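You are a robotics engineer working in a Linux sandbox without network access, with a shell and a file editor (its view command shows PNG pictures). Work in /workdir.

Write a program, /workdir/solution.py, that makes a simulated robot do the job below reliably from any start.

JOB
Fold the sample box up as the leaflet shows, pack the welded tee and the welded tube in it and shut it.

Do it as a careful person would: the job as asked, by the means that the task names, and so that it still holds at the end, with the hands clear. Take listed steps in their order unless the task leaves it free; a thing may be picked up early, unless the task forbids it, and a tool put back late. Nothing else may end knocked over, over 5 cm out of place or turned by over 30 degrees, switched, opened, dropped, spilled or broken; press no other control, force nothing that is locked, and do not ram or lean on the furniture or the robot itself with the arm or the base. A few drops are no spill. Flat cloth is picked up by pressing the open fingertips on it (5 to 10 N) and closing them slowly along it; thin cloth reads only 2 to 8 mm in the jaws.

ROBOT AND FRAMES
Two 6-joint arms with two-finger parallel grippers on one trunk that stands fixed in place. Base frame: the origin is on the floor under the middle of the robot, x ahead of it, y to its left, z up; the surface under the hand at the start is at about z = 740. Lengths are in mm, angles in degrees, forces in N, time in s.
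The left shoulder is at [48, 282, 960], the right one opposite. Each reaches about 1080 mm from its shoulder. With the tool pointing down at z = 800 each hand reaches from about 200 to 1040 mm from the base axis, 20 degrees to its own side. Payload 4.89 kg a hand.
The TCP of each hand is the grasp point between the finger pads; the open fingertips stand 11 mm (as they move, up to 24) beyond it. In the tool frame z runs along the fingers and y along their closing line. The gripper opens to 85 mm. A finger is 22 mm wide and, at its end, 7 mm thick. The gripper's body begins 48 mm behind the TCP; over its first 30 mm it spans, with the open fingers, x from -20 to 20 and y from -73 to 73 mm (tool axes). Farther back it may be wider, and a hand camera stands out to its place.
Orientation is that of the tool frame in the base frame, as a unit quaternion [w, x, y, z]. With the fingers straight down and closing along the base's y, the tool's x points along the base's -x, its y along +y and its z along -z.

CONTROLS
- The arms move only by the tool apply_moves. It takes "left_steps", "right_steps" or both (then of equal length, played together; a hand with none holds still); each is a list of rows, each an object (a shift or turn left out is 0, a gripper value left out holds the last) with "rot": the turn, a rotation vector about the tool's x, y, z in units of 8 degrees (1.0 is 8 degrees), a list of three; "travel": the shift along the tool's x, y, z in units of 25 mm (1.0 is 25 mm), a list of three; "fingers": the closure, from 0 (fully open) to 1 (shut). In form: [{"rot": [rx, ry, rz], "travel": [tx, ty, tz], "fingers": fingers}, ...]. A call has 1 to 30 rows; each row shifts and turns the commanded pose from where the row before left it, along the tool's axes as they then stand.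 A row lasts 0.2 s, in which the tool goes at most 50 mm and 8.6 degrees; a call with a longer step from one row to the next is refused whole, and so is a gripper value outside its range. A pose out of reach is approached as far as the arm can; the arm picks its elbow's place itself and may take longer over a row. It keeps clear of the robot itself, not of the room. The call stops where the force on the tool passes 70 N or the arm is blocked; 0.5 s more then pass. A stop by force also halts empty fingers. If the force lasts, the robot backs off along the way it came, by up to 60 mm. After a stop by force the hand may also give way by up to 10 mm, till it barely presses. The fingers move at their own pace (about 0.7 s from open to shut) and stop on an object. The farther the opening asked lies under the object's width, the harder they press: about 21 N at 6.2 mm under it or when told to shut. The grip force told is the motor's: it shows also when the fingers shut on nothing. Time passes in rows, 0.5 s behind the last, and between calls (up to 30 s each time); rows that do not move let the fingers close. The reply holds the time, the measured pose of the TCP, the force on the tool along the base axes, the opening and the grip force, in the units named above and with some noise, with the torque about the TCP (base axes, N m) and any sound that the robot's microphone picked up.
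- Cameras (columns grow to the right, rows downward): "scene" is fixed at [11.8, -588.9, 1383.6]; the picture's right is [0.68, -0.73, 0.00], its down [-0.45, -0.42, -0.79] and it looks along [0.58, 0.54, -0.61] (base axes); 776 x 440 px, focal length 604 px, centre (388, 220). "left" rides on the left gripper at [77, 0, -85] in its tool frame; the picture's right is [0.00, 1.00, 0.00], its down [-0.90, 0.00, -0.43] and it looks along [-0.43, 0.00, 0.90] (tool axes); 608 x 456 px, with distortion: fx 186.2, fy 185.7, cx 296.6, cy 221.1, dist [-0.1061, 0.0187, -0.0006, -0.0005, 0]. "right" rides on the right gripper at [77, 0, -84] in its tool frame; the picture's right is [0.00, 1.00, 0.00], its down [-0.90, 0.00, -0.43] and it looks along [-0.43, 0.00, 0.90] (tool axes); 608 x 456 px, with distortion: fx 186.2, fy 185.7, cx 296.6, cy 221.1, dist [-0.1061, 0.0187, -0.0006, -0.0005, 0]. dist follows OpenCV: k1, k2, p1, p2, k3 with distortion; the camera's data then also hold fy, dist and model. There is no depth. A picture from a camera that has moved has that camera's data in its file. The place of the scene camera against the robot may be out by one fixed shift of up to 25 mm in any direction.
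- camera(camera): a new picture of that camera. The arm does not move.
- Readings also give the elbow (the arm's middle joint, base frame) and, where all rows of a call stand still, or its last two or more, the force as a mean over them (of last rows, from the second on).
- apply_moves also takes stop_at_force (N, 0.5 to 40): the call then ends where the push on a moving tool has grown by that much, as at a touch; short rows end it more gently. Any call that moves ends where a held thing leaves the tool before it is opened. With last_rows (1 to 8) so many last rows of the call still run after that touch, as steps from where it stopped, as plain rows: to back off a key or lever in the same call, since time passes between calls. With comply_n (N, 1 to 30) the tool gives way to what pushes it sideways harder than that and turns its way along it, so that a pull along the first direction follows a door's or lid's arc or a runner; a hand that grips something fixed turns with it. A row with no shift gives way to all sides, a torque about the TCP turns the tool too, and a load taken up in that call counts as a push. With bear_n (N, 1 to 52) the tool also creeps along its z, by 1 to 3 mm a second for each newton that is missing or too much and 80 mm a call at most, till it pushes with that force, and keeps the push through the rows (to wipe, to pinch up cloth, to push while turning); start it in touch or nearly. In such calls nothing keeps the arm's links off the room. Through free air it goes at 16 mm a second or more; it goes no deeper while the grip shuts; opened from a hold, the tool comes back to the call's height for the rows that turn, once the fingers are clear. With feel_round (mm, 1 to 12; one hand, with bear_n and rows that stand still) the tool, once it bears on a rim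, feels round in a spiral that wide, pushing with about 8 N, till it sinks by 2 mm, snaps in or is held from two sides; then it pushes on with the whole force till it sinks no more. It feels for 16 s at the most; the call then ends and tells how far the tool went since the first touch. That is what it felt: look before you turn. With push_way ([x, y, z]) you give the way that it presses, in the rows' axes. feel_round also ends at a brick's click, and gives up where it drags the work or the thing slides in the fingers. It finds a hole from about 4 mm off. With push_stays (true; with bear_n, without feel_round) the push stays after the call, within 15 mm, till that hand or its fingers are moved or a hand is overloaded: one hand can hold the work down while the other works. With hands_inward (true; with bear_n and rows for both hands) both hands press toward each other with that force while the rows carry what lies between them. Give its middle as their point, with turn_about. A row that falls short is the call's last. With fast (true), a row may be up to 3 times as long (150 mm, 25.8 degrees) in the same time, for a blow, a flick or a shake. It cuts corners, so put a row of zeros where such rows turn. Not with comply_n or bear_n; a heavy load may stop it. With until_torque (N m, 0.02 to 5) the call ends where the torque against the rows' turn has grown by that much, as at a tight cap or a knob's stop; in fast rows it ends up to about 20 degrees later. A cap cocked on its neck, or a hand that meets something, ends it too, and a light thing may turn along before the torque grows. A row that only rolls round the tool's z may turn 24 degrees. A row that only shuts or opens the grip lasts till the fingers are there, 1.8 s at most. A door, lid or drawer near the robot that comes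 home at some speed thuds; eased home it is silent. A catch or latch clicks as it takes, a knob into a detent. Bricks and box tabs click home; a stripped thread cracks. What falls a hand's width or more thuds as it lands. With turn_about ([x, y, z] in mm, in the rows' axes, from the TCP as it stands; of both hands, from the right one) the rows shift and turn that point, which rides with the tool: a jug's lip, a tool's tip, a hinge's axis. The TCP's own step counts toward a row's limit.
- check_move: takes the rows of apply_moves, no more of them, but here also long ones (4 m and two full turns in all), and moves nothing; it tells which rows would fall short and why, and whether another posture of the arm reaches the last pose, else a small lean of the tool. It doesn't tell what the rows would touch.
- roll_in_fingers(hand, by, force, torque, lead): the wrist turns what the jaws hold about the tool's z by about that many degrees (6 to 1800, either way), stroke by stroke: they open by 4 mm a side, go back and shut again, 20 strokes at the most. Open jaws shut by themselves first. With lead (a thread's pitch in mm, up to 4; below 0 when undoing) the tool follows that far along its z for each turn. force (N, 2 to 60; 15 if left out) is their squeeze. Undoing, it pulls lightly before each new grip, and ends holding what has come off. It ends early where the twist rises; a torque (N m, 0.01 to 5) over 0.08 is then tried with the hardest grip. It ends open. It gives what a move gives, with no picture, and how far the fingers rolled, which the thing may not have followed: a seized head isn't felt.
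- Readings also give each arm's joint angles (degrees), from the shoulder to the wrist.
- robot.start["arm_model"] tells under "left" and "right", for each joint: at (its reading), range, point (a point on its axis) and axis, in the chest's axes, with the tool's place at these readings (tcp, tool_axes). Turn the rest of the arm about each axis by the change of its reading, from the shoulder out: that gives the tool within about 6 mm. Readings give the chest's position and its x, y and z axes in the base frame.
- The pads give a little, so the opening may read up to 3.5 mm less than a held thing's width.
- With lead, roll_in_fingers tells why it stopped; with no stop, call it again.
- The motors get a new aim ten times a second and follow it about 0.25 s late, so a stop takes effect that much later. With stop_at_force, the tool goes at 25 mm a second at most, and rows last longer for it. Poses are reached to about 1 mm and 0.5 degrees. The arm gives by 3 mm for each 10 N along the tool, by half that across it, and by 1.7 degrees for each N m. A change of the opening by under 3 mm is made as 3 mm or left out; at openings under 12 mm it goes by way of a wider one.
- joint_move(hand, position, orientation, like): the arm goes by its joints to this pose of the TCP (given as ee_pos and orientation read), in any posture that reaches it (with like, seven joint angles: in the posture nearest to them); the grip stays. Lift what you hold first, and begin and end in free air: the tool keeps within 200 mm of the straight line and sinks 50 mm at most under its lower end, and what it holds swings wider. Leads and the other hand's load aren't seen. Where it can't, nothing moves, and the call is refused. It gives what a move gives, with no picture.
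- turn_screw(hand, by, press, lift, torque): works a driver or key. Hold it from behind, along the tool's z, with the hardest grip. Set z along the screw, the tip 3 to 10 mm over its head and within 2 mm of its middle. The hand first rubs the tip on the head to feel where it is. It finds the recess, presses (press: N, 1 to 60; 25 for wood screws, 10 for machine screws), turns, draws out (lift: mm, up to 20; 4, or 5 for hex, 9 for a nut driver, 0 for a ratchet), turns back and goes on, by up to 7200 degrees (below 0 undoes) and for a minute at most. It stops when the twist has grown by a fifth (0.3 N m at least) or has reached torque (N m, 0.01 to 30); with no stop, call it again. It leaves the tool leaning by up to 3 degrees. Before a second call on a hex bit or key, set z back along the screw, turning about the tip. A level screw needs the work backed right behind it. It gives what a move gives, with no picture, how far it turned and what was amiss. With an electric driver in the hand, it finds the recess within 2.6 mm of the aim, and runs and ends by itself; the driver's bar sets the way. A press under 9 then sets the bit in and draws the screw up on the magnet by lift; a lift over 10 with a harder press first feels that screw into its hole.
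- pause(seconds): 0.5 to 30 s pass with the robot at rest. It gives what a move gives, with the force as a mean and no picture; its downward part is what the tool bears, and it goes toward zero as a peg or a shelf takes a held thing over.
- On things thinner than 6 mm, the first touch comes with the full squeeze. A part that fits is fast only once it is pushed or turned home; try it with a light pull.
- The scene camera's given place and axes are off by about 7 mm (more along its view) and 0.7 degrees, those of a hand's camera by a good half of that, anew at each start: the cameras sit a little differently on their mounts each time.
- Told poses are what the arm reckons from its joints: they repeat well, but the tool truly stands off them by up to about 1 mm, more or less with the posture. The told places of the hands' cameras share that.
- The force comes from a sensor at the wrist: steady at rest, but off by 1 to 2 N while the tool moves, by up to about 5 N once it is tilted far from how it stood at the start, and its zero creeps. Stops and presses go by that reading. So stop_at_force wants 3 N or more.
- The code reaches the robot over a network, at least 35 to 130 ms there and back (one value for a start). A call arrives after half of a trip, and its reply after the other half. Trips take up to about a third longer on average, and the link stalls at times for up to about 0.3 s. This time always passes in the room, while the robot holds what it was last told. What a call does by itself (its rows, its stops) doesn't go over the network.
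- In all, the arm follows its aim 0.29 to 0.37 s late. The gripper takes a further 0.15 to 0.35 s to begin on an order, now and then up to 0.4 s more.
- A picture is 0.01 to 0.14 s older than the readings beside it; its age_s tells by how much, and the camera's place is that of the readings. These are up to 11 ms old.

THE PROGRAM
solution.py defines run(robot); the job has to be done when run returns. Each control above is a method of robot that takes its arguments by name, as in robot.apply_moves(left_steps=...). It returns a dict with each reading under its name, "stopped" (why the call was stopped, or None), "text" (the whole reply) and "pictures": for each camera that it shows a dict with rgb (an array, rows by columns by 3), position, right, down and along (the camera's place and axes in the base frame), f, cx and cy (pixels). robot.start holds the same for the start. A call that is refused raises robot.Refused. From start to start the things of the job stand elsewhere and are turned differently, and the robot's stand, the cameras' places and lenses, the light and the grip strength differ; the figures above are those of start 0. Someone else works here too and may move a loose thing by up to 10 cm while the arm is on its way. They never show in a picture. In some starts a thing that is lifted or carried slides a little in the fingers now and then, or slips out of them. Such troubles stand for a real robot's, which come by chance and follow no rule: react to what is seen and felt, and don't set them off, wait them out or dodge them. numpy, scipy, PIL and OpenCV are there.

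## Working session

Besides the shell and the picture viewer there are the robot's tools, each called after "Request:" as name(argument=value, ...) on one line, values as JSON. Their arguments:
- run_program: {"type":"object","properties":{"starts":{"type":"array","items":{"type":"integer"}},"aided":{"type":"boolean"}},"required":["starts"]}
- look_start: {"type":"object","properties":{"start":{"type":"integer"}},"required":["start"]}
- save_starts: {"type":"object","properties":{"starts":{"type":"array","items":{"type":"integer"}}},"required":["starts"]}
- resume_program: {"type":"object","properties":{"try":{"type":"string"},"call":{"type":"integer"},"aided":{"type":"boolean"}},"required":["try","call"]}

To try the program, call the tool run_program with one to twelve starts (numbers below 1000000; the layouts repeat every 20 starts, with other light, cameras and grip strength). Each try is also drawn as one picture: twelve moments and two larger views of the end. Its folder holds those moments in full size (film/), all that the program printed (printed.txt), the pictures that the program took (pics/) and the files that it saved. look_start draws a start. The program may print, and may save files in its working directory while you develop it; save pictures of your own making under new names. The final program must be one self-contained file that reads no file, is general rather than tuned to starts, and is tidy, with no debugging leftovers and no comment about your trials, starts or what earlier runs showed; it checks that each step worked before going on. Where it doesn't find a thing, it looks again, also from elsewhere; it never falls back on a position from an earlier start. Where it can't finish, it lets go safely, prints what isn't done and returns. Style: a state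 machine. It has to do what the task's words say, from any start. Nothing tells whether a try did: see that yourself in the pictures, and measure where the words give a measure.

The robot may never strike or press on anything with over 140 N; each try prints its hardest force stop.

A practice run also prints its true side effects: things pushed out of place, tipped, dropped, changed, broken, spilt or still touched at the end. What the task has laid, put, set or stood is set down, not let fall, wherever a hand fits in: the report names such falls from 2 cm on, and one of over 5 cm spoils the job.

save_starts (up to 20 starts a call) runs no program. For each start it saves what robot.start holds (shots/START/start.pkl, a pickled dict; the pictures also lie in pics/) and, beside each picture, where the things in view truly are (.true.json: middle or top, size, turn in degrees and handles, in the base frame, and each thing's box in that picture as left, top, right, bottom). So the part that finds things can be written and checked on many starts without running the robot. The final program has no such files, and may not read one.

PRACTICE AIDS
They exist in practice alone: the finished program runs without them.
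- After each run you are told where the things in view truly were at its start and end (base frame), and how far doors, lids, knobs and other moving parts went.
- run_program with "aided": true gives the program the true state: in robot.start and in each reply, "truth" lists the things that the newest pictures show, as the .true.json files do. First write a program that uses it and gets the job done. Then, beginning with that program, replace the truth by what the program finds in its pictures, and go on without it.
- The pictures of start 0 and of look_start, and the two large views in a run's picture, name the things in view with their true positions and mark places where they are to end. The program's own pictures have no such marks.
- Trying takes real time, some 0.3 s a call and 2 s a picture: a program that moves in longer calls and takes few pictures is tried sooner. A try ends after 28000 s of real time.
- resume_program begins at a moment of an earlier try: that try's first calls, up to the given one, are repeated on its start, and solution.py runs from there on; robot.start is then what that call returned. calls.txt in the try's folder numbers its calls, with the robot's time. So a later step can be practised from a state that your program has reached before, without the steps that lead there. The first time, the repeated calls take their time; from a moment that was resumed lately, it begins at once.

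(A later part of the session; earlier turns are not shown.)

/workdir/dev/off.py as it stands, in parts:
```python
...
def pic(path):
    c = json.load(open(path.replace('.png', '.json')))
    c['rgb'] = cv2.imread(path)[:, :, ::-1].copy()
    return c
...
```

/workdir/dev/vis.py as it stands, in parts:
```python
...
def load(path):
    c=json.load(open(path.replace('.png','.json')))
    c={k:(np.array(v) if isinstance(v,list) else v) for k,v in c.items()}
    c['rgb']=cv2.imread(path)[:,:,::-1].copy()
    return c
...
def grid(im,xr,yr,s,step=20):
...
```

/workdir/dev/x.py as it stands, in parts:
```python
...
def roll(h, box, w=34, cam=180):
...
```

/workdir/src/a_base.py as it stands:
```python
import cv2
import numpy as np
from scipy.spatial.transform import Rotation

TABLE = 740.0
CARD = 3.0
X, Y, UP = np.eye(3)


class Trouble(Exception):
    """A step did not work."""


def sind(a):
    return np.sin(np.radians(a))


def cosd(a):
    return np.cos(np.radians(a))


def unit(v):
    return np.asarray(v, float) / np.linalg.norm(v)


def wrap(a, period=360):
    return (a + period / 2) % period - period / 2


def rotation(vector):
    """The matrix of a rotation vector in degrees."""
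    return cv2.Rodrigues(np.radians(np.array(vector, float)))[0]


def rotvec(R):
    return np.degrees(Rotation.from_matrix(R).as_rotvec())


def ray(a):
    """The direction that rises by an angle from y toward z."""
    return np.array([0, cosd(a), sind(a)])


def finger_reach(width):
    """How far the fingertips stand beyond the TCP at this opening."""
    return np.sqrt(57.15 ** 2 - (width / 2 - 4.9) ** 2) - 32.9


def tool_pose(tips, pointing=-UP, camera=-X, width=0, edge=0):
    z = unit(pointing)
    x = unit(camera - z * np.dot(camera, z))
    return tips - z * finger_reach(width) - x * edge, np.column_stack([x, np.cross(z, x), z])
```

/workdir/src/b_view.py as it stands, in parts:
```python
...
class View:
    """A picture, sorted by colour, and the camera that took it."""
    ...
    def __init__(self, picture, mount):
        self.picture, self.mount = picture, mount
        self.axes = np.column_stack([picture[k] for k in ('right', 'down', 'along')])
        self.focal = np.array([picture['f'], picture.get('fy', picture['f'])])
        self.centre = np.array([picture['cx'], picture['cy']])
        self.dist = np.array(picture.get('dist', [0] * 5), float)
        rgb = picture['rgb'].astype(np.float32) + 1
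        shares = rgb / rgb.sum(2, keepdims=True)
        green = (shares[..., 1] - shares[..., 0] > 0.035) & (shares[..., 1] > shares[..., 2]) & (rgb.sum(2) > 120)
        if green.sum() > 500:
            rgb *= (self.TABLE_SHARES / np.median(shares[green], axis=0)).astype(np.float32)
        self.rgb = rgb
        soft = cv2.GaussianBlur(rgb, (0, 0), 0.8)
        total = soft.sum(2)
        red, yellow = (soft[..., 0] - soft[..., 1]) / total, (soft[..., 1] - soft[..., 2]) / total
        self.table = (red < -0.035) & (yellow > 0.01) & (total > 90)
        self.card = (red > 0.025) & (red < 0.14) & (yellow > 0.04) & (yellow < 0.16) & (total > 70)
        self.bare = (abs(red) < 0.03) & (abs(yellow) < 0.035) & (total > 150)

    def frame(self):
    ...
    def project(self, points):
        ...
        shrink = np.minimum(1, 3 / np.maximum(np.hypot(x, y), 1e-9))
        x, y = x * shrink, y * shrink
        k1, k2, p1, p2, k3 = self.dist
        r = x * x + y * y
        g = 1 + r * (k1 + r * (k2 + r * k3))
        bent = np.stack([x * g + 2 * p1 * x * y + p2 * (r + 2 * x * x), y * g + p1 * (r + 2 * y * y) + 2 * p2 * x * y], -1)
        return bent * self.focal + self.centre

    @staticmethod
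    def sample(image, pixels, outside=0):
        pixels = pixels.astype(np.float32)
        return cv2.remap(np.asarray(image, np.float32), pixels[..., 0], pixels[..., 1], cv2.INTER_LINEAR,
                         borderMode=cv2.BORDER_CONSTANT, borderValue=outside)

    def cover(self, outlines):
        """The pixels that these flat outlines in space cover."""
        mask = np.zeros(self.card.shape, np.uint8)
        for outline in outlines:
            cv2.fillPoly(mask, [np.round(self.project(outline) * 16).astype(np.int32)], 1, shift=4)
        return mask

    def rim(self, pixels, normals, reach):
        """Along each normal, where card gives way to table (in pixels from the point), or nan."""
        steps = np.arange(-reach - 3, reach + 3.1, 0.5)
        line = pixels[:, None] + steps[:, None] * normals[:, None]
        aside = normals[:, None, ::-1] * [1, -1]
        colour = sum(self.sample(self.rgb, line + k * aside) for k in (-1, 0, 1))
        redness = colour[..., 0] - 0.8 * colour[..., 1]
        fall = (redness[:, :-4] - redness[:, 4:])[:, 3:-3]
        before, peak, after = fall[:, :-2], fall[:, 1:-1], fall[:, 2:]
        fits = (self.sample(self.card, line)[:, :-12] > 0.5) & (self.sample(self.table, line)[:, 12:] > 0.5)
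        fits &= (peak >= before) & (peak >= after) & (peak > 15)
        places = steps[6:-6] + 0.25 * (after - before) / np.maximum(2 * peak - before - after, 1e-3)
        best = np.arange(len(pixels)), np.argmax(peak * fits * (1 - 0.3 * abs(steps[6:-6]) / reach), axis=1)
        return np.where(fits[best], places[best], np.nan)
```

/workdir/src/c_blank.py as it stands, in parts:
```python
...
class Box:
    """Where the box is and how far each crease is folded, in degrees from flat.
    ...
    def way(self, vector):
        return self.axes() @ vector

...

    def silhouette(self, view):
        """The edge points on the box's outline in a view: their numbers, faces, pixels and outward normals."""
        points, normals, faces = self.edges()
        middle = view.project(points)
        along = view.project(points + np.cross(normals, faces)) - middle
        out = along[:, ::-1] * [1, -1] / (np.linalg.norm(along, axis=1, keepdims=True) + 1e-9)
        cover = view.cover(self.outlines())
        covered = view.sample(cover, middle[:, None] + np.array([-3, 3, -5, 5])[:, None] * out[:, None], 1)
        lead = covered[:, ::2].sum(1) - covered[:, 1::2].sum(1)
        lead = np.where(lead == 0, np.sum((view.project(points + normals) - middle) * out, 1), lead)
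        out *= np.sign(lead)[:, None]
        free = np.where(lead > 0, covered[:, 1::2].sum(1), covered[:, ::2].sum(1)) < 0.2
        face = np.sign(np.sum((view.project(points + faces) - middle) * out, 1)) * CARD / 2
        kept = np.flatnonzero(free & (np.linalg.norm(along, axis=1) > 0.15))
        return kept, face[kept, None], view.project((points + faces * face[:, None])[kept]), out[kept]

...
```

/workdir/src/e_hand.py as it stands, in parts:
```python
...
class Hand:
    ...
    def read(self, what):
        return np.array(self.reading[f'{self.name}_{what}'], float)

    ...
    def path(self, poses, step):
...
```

```bash
cd /workdir
python3 - <<'E'
p='src/b_view.py'; s=open(p).read()
s=s.replace('''        self.bare = (abs(red) < 0.03) & (abs(yellow) < 0.035) & (total > 150)
''','''        self.other = ~self.table & ~self.card & (total > 150)
''')
s=s.replace('''    def rim(self''','''    @staticmethod
    def total(votes, cover):
        return cv2.mean(votes, cover)[0] * cv2.countNonZero(cover)

    def rim(self''')
s+='''

class TableMap:
    """What some views show of the table's plane, on a grid."""

    CELL = 3.0
    GRID = np.stack(np.meshgrid(np.arange(150, 1000, CELL), np.arange(-750, 750, CELL), [TABLE], indexing='ij'), -1)[:, :, 0]

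    def __init__(self, views, height=0):
        self.table = self.card = self.other = False
        for view in views:
            pixels = view.project(self.GRID + UP * height)
            self.table = self.table | (view.sample(view.table, pixels) > 0.9)
            self.card = self.card | (view.sample(view.card, pixels) > 0.9)
            self.other = self.other | (view.sample(view.other, pixels) > 0.5)

    def patches(self, mask, thinnest):
        """The points of each patch in a mask, the largest patch first."""
        size = int(thinnest / self.CELL) | 1
        mask = cv2.morphologyEx(mask.astype(np.uint8), cv2.MORPH_OPEN, np.ones((size, size), np.uint8))
        count, labels = cv2.connectedComponents(mask)
        return sorted((self.GRID[labels == i] for i in range(1, count)), key=len, reverse=True)


def climb(score, state, steps, halvings):
    """Changes values of a state, in ever finer steps, as long as that raises the score."""
    best = score()
    for scale in 0.5 ** np.arange(halvings + 1):
        rising = True
        while rising:
            rising = False
            for name, sign in itertools.product(steps, (1, -1)):
                before = state[name]
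                state[name] += sign * scale * steps[name]
                value = score()
                if value > best:
                    best, rising = value, True
                else:
                    state[name] = before
    return best
'''
open(p,'w').write(s)
p='src/a_base.py'; s=open(p).read()
open(p,'w').write('import itertools\n\n'+s)
p='src/c_blank.py'; s=open(p).read()
s=s.replace('''    def silhouette(self''','''    def overlap(self, views):
        """A score of how well the box covers card, and not table, in the views."""
        votes = [view.card - 0.2 * view.other - view.table for view in views]

        def score():
            outlines = self.outlines()
            return sum(view.total(vote, view.cover(outlines)) for view, vote in zip(views, votes))
        return score

    def search(self, views):
        """Finds the pose roughly, from up to a hand's breadth off."""
        return climb(self.overlap(views), self.state, {'x': 24, 'y': 24, 'yaw': 8}, 3)

    def silhouette(self''')
s+='''

def find_blank(views):
    """The flat blank, roughly, wherever it lies and whichever way; None if the views do not show it."""
    chart = TableMap(views)
    patches = chart.patches(chart.card & ~chart.table, 20)
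    if not patches or len(patches[0]) * chart.CELL ** 2 < 30000:
        return None
    middle = patches[0].mean(0)
    guesses = []
    for yaw, lid_side in itertools.product(range(-75, 90, 15), (1, -1)):
        box = Box(0, 0, yaw, lid_side)
        box.state['x'], box.state['y'], _ = middle - box.way([0, 50, 0])
        guesses.append(box)
    guesses.sort(key=lambda box: -box.overlap(views)())
    return max((next(box for box in guesses if box.lid_side == side) for side in (1, -1)), key=lambda box: box.search(views))
'''
open(p,'w').write(s)
E
cat > src/d_parts.py <<'E'


# ---------------------------------------------------------------------------------------------- the parts

TEE = np.array([(-20, 0), (20, 0), (20, 3), (5, 3), (1.5, 6.5), (1.5, 21), (-1.5, 21), (-1.5, 6.5), (-5, 3), (-20, 3)])
TOPPLED_TEE = (TEE - [20, 3]) @ rotation(UP * 135.8)[:2, :2] + [13, 0]
SHAPES = {'tee': (80, [TEE, TOPPLED_TEE, TOPPLED_TEE * [-1, 1]]),
          'tube': (90, [np.array([(-10, 0), (10, 0), (10, 20), (-10, 20)])])}


class Part:
    """A welded sample lying on the table or on the card: a cross-section drawn out along its yaw."""

    def __init__(self, name, section, x, y, yaw):
        self.name, self.length, self.section = name, SHAPES[name][0], section
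        self.state = {'x': x, 'y': y, 'yaw': yaw}
        self.match = 0.0

    def middle(self):
        return np.array([self.state['x'], self.state['y'], TABLE])

    def corners(self):
        ends = [np.column_stack([np.full(len(self.section), s * self.length / 2), self.section]) for s in (1, -1)]
        return np.array(ends) @ rotation(UP * self.state['yaw']).T + self.middle()

    def outlines(self):
        a, b = self.corners()
        return [a, b, *np.stack([a, b, np.roll(b, 1, axis=0), np.roll(a, 1, axis=0)], axis=1)]

    def fit(self, view):
        """Fits the pose to a view, and rates by `match` how well the shape and what is seen cover each other."""
        ground = view.table | view.card
        votes = view.other - 1.0 * ground
        climb(lambda: view.total(votes, view.cover(self.outlines())), self.state, {'x': 4, 'y': 4, 'yaw': 4}, 3)
        cover = view.cover(self.outlines())
        around = cv2.dilate(cover, np.ones((13, 13), np.uint8)) > cv2.dilate(cover, np.ones((3, 3), np.uint8))
        self.match = np.sum(view.other & (cover > 0)) / (cover.sum() + np.sum(view.other & around) + 1)
        return self


def find_parts(view):
    """The parts that a view shows, by name."""
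    chart = TableMap([view], 10)
    fits = []
    for patch in chart.patches(chart.other, 9):
        (x, y), sizes, angle = cv2.minAreaRect(patch[:, :2].astype(np.float32))
        if 60 < max(sizes) < 140 and min(sizes) < 80:
            yaw = angle + 90 * (sizes[1] > sizes[0])
            fits.append(max((Part(name, section, x, y, yaw).fit(view) for name, (_, sections) in SHAPES.items() for section in sections),
                            key=lambda part: part.match))
    return {part.name: part for part in sorted(fits, key=lambda part: part.match) if part.match > 0.5}
E
cat > tmp/t.py <<'E'
import sys; sys.path.insert(0,'dev')
from off import *
np.set_printoptions(precision=1,suppress=True,linewidth=200)
for s in range(20):
    T={}
    for c in ('scene','left','right'): T.update({t['name']:t for t in json.load(open(f'shots/{s}/pics/000_{c}.true.json'))['things']})
    views=[View(pic(f'shots/{s}/pics/000_{c}.png'),np.zeros(6)) for c in ('scene','left','right')]
    t0=time.time(); b=find_blank(views); t=T['sample box']
    out='%d box %s %d %.1fs'%(s,np.array([b.state['x']-t['centre'][0],b.state['y']-t['centre'][1],wrap(b.state['yaw']-t['yaw'],180)]),b.lid_side,time.time()-t0)
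    for v,c in zip(views,'slr'):
        for n,p in find_parts(v).items():
            t=T['welded '+n]; out+=' | %s %s %.2f %s'%(c,n,p.match,np.array([p.state['x']-t['centre'][0],p.state['y']-t['centre'][1],wrap(p.state['yaw']-t['yaw'],180)]).round().astype(int))+('T' if n=='tee' and p.section is not TEE else '')
    print(out,'%.1fs'%(time.time()-t0))
print(TOPPLED_TEE)
E
python3 tmp/t.py
```

```text
0 box [-3.8 -2.   0. ] 1 0.4s | s tube 0.98 [ 160 -963  -31] | s tee 0.99 [21 14 -1] | l tube 0.82 [-199 -305   57] | l tee 0.99 [ -4 -18  -1] | r tube 0.97 [-8 13  2] | r tee 1.00 [-8 -2  1] 1.8s
1 box [-2.8  2.7  0. ] 1 0.4s | s tee 0.99 [ 3 17 -1] | s tube 0.91 [10 25 -2] | l tee 0.52 [ 452 1054  -51] | l tube 0.94 [-1 -4 -3] | r tube 0.95 [-5  3 -1] | r tee 0.98 [-5  0  1] 1.6s
2 box [-0.1 -1.4  0. ] 1 0.4s | s tee 0.98 [  1 -45   1] | s tube 0.99 [ -1 -19   1] | l tee 0.61 [ -68 1052  -71] | l tube 0.87 [2 3 3] | r tee 0.98 [-3  3  0] 1.7s
3 box [-5.5 -1.8 -1. ] 1 0.6s | s tee 0.98 [  4 -29   1] | s tube 0.98 [ 12 -12   1] | l tee 0.63 [ 242 1036   80]T | l tube 0.99 [-3 -4  0] | r tube 0.96 [-4 12  2] | r tee 0.99 [-6 -2 -1] 2.2s
4 box [-0.3  1.6  0. ] 1 0.4s | s tee 0.99 [ 4 16 -1] | l tube 0.94 [-6  1  0] | l tee 0.97 [-8  3 -1] | r tee 0.98 [ 1  0 -1] 1.4s
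5 box [-1.1 -9.6  0. ] 1 0.3s | s tube 0.98 [13 -5  0] | s tee 0.99 [ 41 -41   2]T | l tube 0.90 [-6 -4 -1] | l tee 0.97 [ -6 -13  -1] | r tee 0.99 [ 0 -9 -1] 1.0s
6 box [ 5.3 -0.4  0. ] 1 0.3s | s tube 0.97 [14  1 -1] | s tee 0.97 [ 5 -2  0] | l tee 0.53 [-137 1035  -24]T | l tube 0.97 [ 146 -799  -54] | r tee 0.99 [ 3  6 -1] 1.4s
7 box [-2.5 -0.2  0. ] 1 0.4s | s tee 0.96 [-11 -41  -2] | s tube 0.96 [-10 -18  -1] | l tube 0.87 [ 2  2 -1] | l tee 0.87 [-19  14  -3]T | r tee 0.97 [ 1  6 -1] 1.5s
8 box [-0.8 -6.5  0. ] 1 0.4s | s tee 0.99 [ -4 -15  -1] | l tee 0.92 [ 1 13  2] | l tube 0.93 [ 3 -5  2] | r tee 1.00 [-4 -7 -2] 1.1s
9 box [-0.9 -8.5  0. ] 1 0.4s | s tee 0.94 [ 18 -14   1] | s tube 0.98 [6 5 0] | l tube 0.88 [ 3 -5  1] | l tee 0.94 [-5 -8  4] | r tee 1.00 [-3 -7  2] 1.1s
10 box [-0.  -6.4  0. ] 1 0.4s | s tube 0.98 [14  1  2] | s tee 1.00 [ 36 -41   1] | l tube 0.96 [-2 -6  0] | l tee 0.99 [ 0 -5 -2] | r tee 0.99 [ 1 -6  1] 1.4s
11 box [ 2.7 -2.7  0. ] 1 0.3s | s tee 0.90 [-6 -4  1] | s tube 0.92 [-7  2  1] | l tee 0.60 [460 940 -52]T | l tube 0.97 [ 6 -3 -1] | r tee 0.98 [2 0 1] 2.3s
12 box [-0.5  1.3  0. ] 1 0.4s | s tube 0.98 [-9 -7 -1] | s tee 1.00 [  9 -18   0] | l tee 0.88 [-3  4  2] | l tube 0.95 [-1  2 -1] | r tee 0.99 [4 4 2] 1.4s
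13 box [6.  2.6 1. ] 1 0.4s | s tee 1.00 [ 2 12  0] | s tube 0.83 [ 3 28  1] | l tee 0.97 [8 4 0] | l tube 0.88 [ 8 -5 -1] | r tee 0.98 [2 1 2] 1.7s
14 box [ 1.5 -1.6  0. ] -1 0.3s | s tee 0.96 [32 23 -4] | s tube 0.86 [47 55 -1] | l tee 0.95 [-3 -8  1]T | r tee 0.98 [-2 -6  0] 1.5s
15 box [-3.6  0.6  0. ] 1 0.4s | s tee 0.96 [ 14 -17   7] | s tube 0.98 [24 -2  1] | l tube 0.92 [-4  3  1] | l tee 0.99 [-3  3  0] | r tee 0.97 [-9  7  3] 1.4s
16 box [-0.   2.5  0. ] 1 0.4s | s tee 0.95 [-3  0 -1] | s tube 0.94 [ 0 25  1] | l tee 0.61 [119 937 -66] | l tube 0.96 [ 4 -2  2] 1.4s
17 box [-8.4 -0.8  0. ] 1 0.3s | s tee 0.99 [ -6 -15  -1] | s tube 0.95 [-9  5  0] | l tee 0.95 [-7  0 -1] | l tube 0.96 [-7 -2  0] | r tube 0.95 [-3 14 -2] | r tee 0.98 [-2 -7  2] 1.4s
18 box [ 0.9  0.  -1. ] 1 0.4s | s tee 0.99 [ 6  6 -1] | l tee 0.98 [  4 -12   1] | l tube 0.95 [ 5 -2  0] | r tee 0.99 [-2 -7 -1] 2.4s
19 box [-0.1 -2.5 -1. ] 1 0.3s | s tee 0.98 [ 7 -9  1] | s tube 0.99 [ 4 -3  0] | l tee 0.63 [ -17 1014  -42]T | l tube 0.98 [ 1 -1  0] | r tee 0.99 [ 1 -7  2] 1.4s
[[39.6 30. ]
 [10.9  2.2]
 [13.   0. ]
 [23.8 10.5]
 [28.7 10.4]
 [38.8 -0. ]
 [41.   2.1]
 [30.9 12.5]
 [30.9 17.4]
 [41.7 27.9]]
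```

```bash
cd /workdir && python3 - <<'E'
import json,numpy as np
for s in range(20):
    T={}
    for c in ('scene','left','right'): T.update({t['name']:t for t in json.load(open(f'shots/{s}/pics/000_{c}.true.json'))['things']})
    L=T['leaflet']; a=np.radians(L['yaw']+90); A=np.array([[np.cos(a),-np.sin(a)],[np.sin(a),np.cos(a)]])
    out='%2d box %s/%d leaf %s/%d'%(s,T['sample box']['centre'][:2],T['sample box']['yaw'],L['centre'][:2],L['yaw']+90)
    for n in ('tee','tube'):
        t=T['welded '+n]; p=(np.array(t['centre'][:2])-L['centre'][:2])@A
        out+=' | %s %s/%d rel foot %d side %d'%(n,t['centre'][:2],t['yaw'],p[0]+96,abs(p[1])-210)
    print(out.replace('.0',''))
E
```

```text
 0 box [448, -33]/-20 leaf [754, -13]/1 | tee [546, -344]/-30 rel foot -117 side 117 | tube [487, 327]/-147 rel foot -165 side 134
 1 box [491, 70]/0 leaf [762, 90]/-1 | tee [471, -298]/55 rel foot -188 side 183 | tube [393, 436]/-96 rel foot -278 side 129
 2 box [408, 65]/5 leaf [720, 46]/-2 | tee [607, -299]/-19 rel foot -4 side 138 | tube [490, 498]/15 rel foot -149 side 233
 3 box [468, -41]/17 leaf [727, 2]/1 | tee [327, -296]/152 rel foot -309 side 80 | tube [574, 280]/84 rel foot -52 side 70Traceback (most recent call last):
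  File "<stdin>", line 5, in <module>
KeyError: 'leaflet'
```

```bash
cd /workdir && python3 - <<'E'
import json,numpy as np
for s in range(20):
    T={}
    for c in ('scene','left','right'): T.update({t['name']:t for t in json.load(open(f'shots/{s}/pics/000_{c}.true.json'))['things']})
    if 'leaflet' not in T: print(s,[ (k,v.get('centre'),v.get('size')) for k,v in T.items() if 'sample box ' not in k]); continue
    L=T['leaflet']; a=np.radians(L['yaw']+90); A=np.array([[np.cos(a),-np.sin(a)],[np.sin(a),np.cos(a)]])
    out='%2d box %s/%d leaf %s/%d'%(s,T['sample box']['centre'][:2],T['sample box']['yaw'],L['centre'][:2],L['yaw']+90)
    for n in ('tee','tube'):
        t=T['welded '+n]; p=(np.array(t['centre'][:2])-L['centre'][:2])@A
        out+=' | %s %s/%d rel foot %d side %d'%(n,t['centre'][:2],t['yaw'],p[0]+96,abs(p[1])-210)
    print(out.replace('.0',''))
E
```

```text
 0 box [448, -33]/-20 leaf [754, -13]/1 | tee [546, -344]/-30 rel foot -117 side 117 | tube [487, 327]/-147 rel foot -165 side 134
 1 box [491, 70]/0 leaf [762, 90]/-1 | tee [471, -298]/55 rel foot -188 side 183 | tube [393, 436]/-96 rel foot -278 side 129
 2 box [408, 65]/5 leaf [720, 46]/-2 | tee [607, -299]/-19 rel foot -4 side 138 | tube [490, 498]/15 rel foot -149 side 233
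 3 box [468, -41]/17 leaf [727, 2]/1 | tee [327, -296]/152 rel foot -309 side 80 | tube [574, 280]/84 rel foot -52 side 70
4 [('sample box', [600.0, -7.0, 741.0], [183.0, 163.0, 3.0]), ('welded tee', [682.0, -359.0, 750.0], [80.0, 40.0, 21.0]), ('welded tube', [712.0, 364.0, 750.0], [90.0, 20.0, 20.0])]
 5 box [491, -98]/26 leaf [822, -89]/0 | tee [602, -387]/39 rel foot -124 side 88 | tube [509, 312]/152 rel foot -217 side 191
 6 box [478, -122]/3 leaf [758, -122]/0 | tee [616, -494]/-148 rel foot -46 side 162 | tube [467, 309]/88 rel foot -195 side 221
7 [('sample box', [576.0, -132.0, 741.0], [183.0, 163.0, 3.0]), ('welded tee', [535.0, -410.0, 750.0], [80.0, 40.0, 21.0]), ('welded tube', [510.0, 354.0, 750.0], [90.0, 20.0, 20.0])]
 8 box [575, -95]/-12 leaf [872, -38]/2 | tee [610, -363]/-33 rel foot -177 side 105 | tube [590, 336]/25 rel foot -172 side 173
 9 box [527, -54]/-15 leaf [818, -102]/4 | tee [608, -318]/-58 rel foot -128 side -9 | tube [560, 356]/169 rel foot -129 side 264
10 box [431, -48]/10 leaf [753, 26]/-6 | tee [561, -343]/-175 rel foot -56 side 177 | tube [441, 414]/70 rel foot -254 side 143
11 [('sample box', [557.0, 40.0, 741.0], [183.0, 163.0, 3.0]), ('welded tee', [535.0, -240.0, 750.0], [80.0, 40.0, 21.0]), ('welded tube', [792.0, 351.0, 750.0], [90.0, 20.0, 20.0])]
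12 box [526, 20]/-11 leaf [816, 38]/-3 | tee [722, -265]/-47 rel foot 17 side 97 | tube [486, 440]/-65 rel foot -254 side 174
13 box [442, -124]/21 leaf [716, -145]/3 | tee [348, -379]/144 rel foot -283 side 4 | tube [345, 311]/-29 rel foot -250 side 264
14 box [598, -42]/161 leaf [880, -72]/-1 | tee [597, -433]/0 rel foot -180 side 155 | tube [607, 269]/127 rel foot -182 side 126
15 box [520, -108]/24 leaf [824, -70]/-1 | tee [597, -391]/9 rel foot -125 side 114 | tube [564, 232]/-28 rel foot -169 side 87
16 box [426, 16]/9 leaf [711, 12]/4 | tee [423, -209]/172 rel foot -206 side -9 | tube [478, 397]/-27 rel foot -109 side 190
17 [('sample box', [468.0, -58.0, 741.0], [183.0, 163.0, 3.0]), ('welded tee', [469.0, -381.0, 750.0], [80.0, 40.0, 21.0]), ('welded tube', [552.0, 345.0, 750.0], [90.0, 20.0, 20.0])]
18 box [394, 18]/17 leaf [707, 61]/2 | tee [628, -315]/-76 rel foot 3 side 163 | tube [455, 382]/-95 rel foot -144 side 119
19 box [428, 109]/22 leaf [710, 145]/-1 | tee [576, -271]/50 rel foot -30 side 208 | tube [515, 446]/-58 rel foot -104 side 87
```

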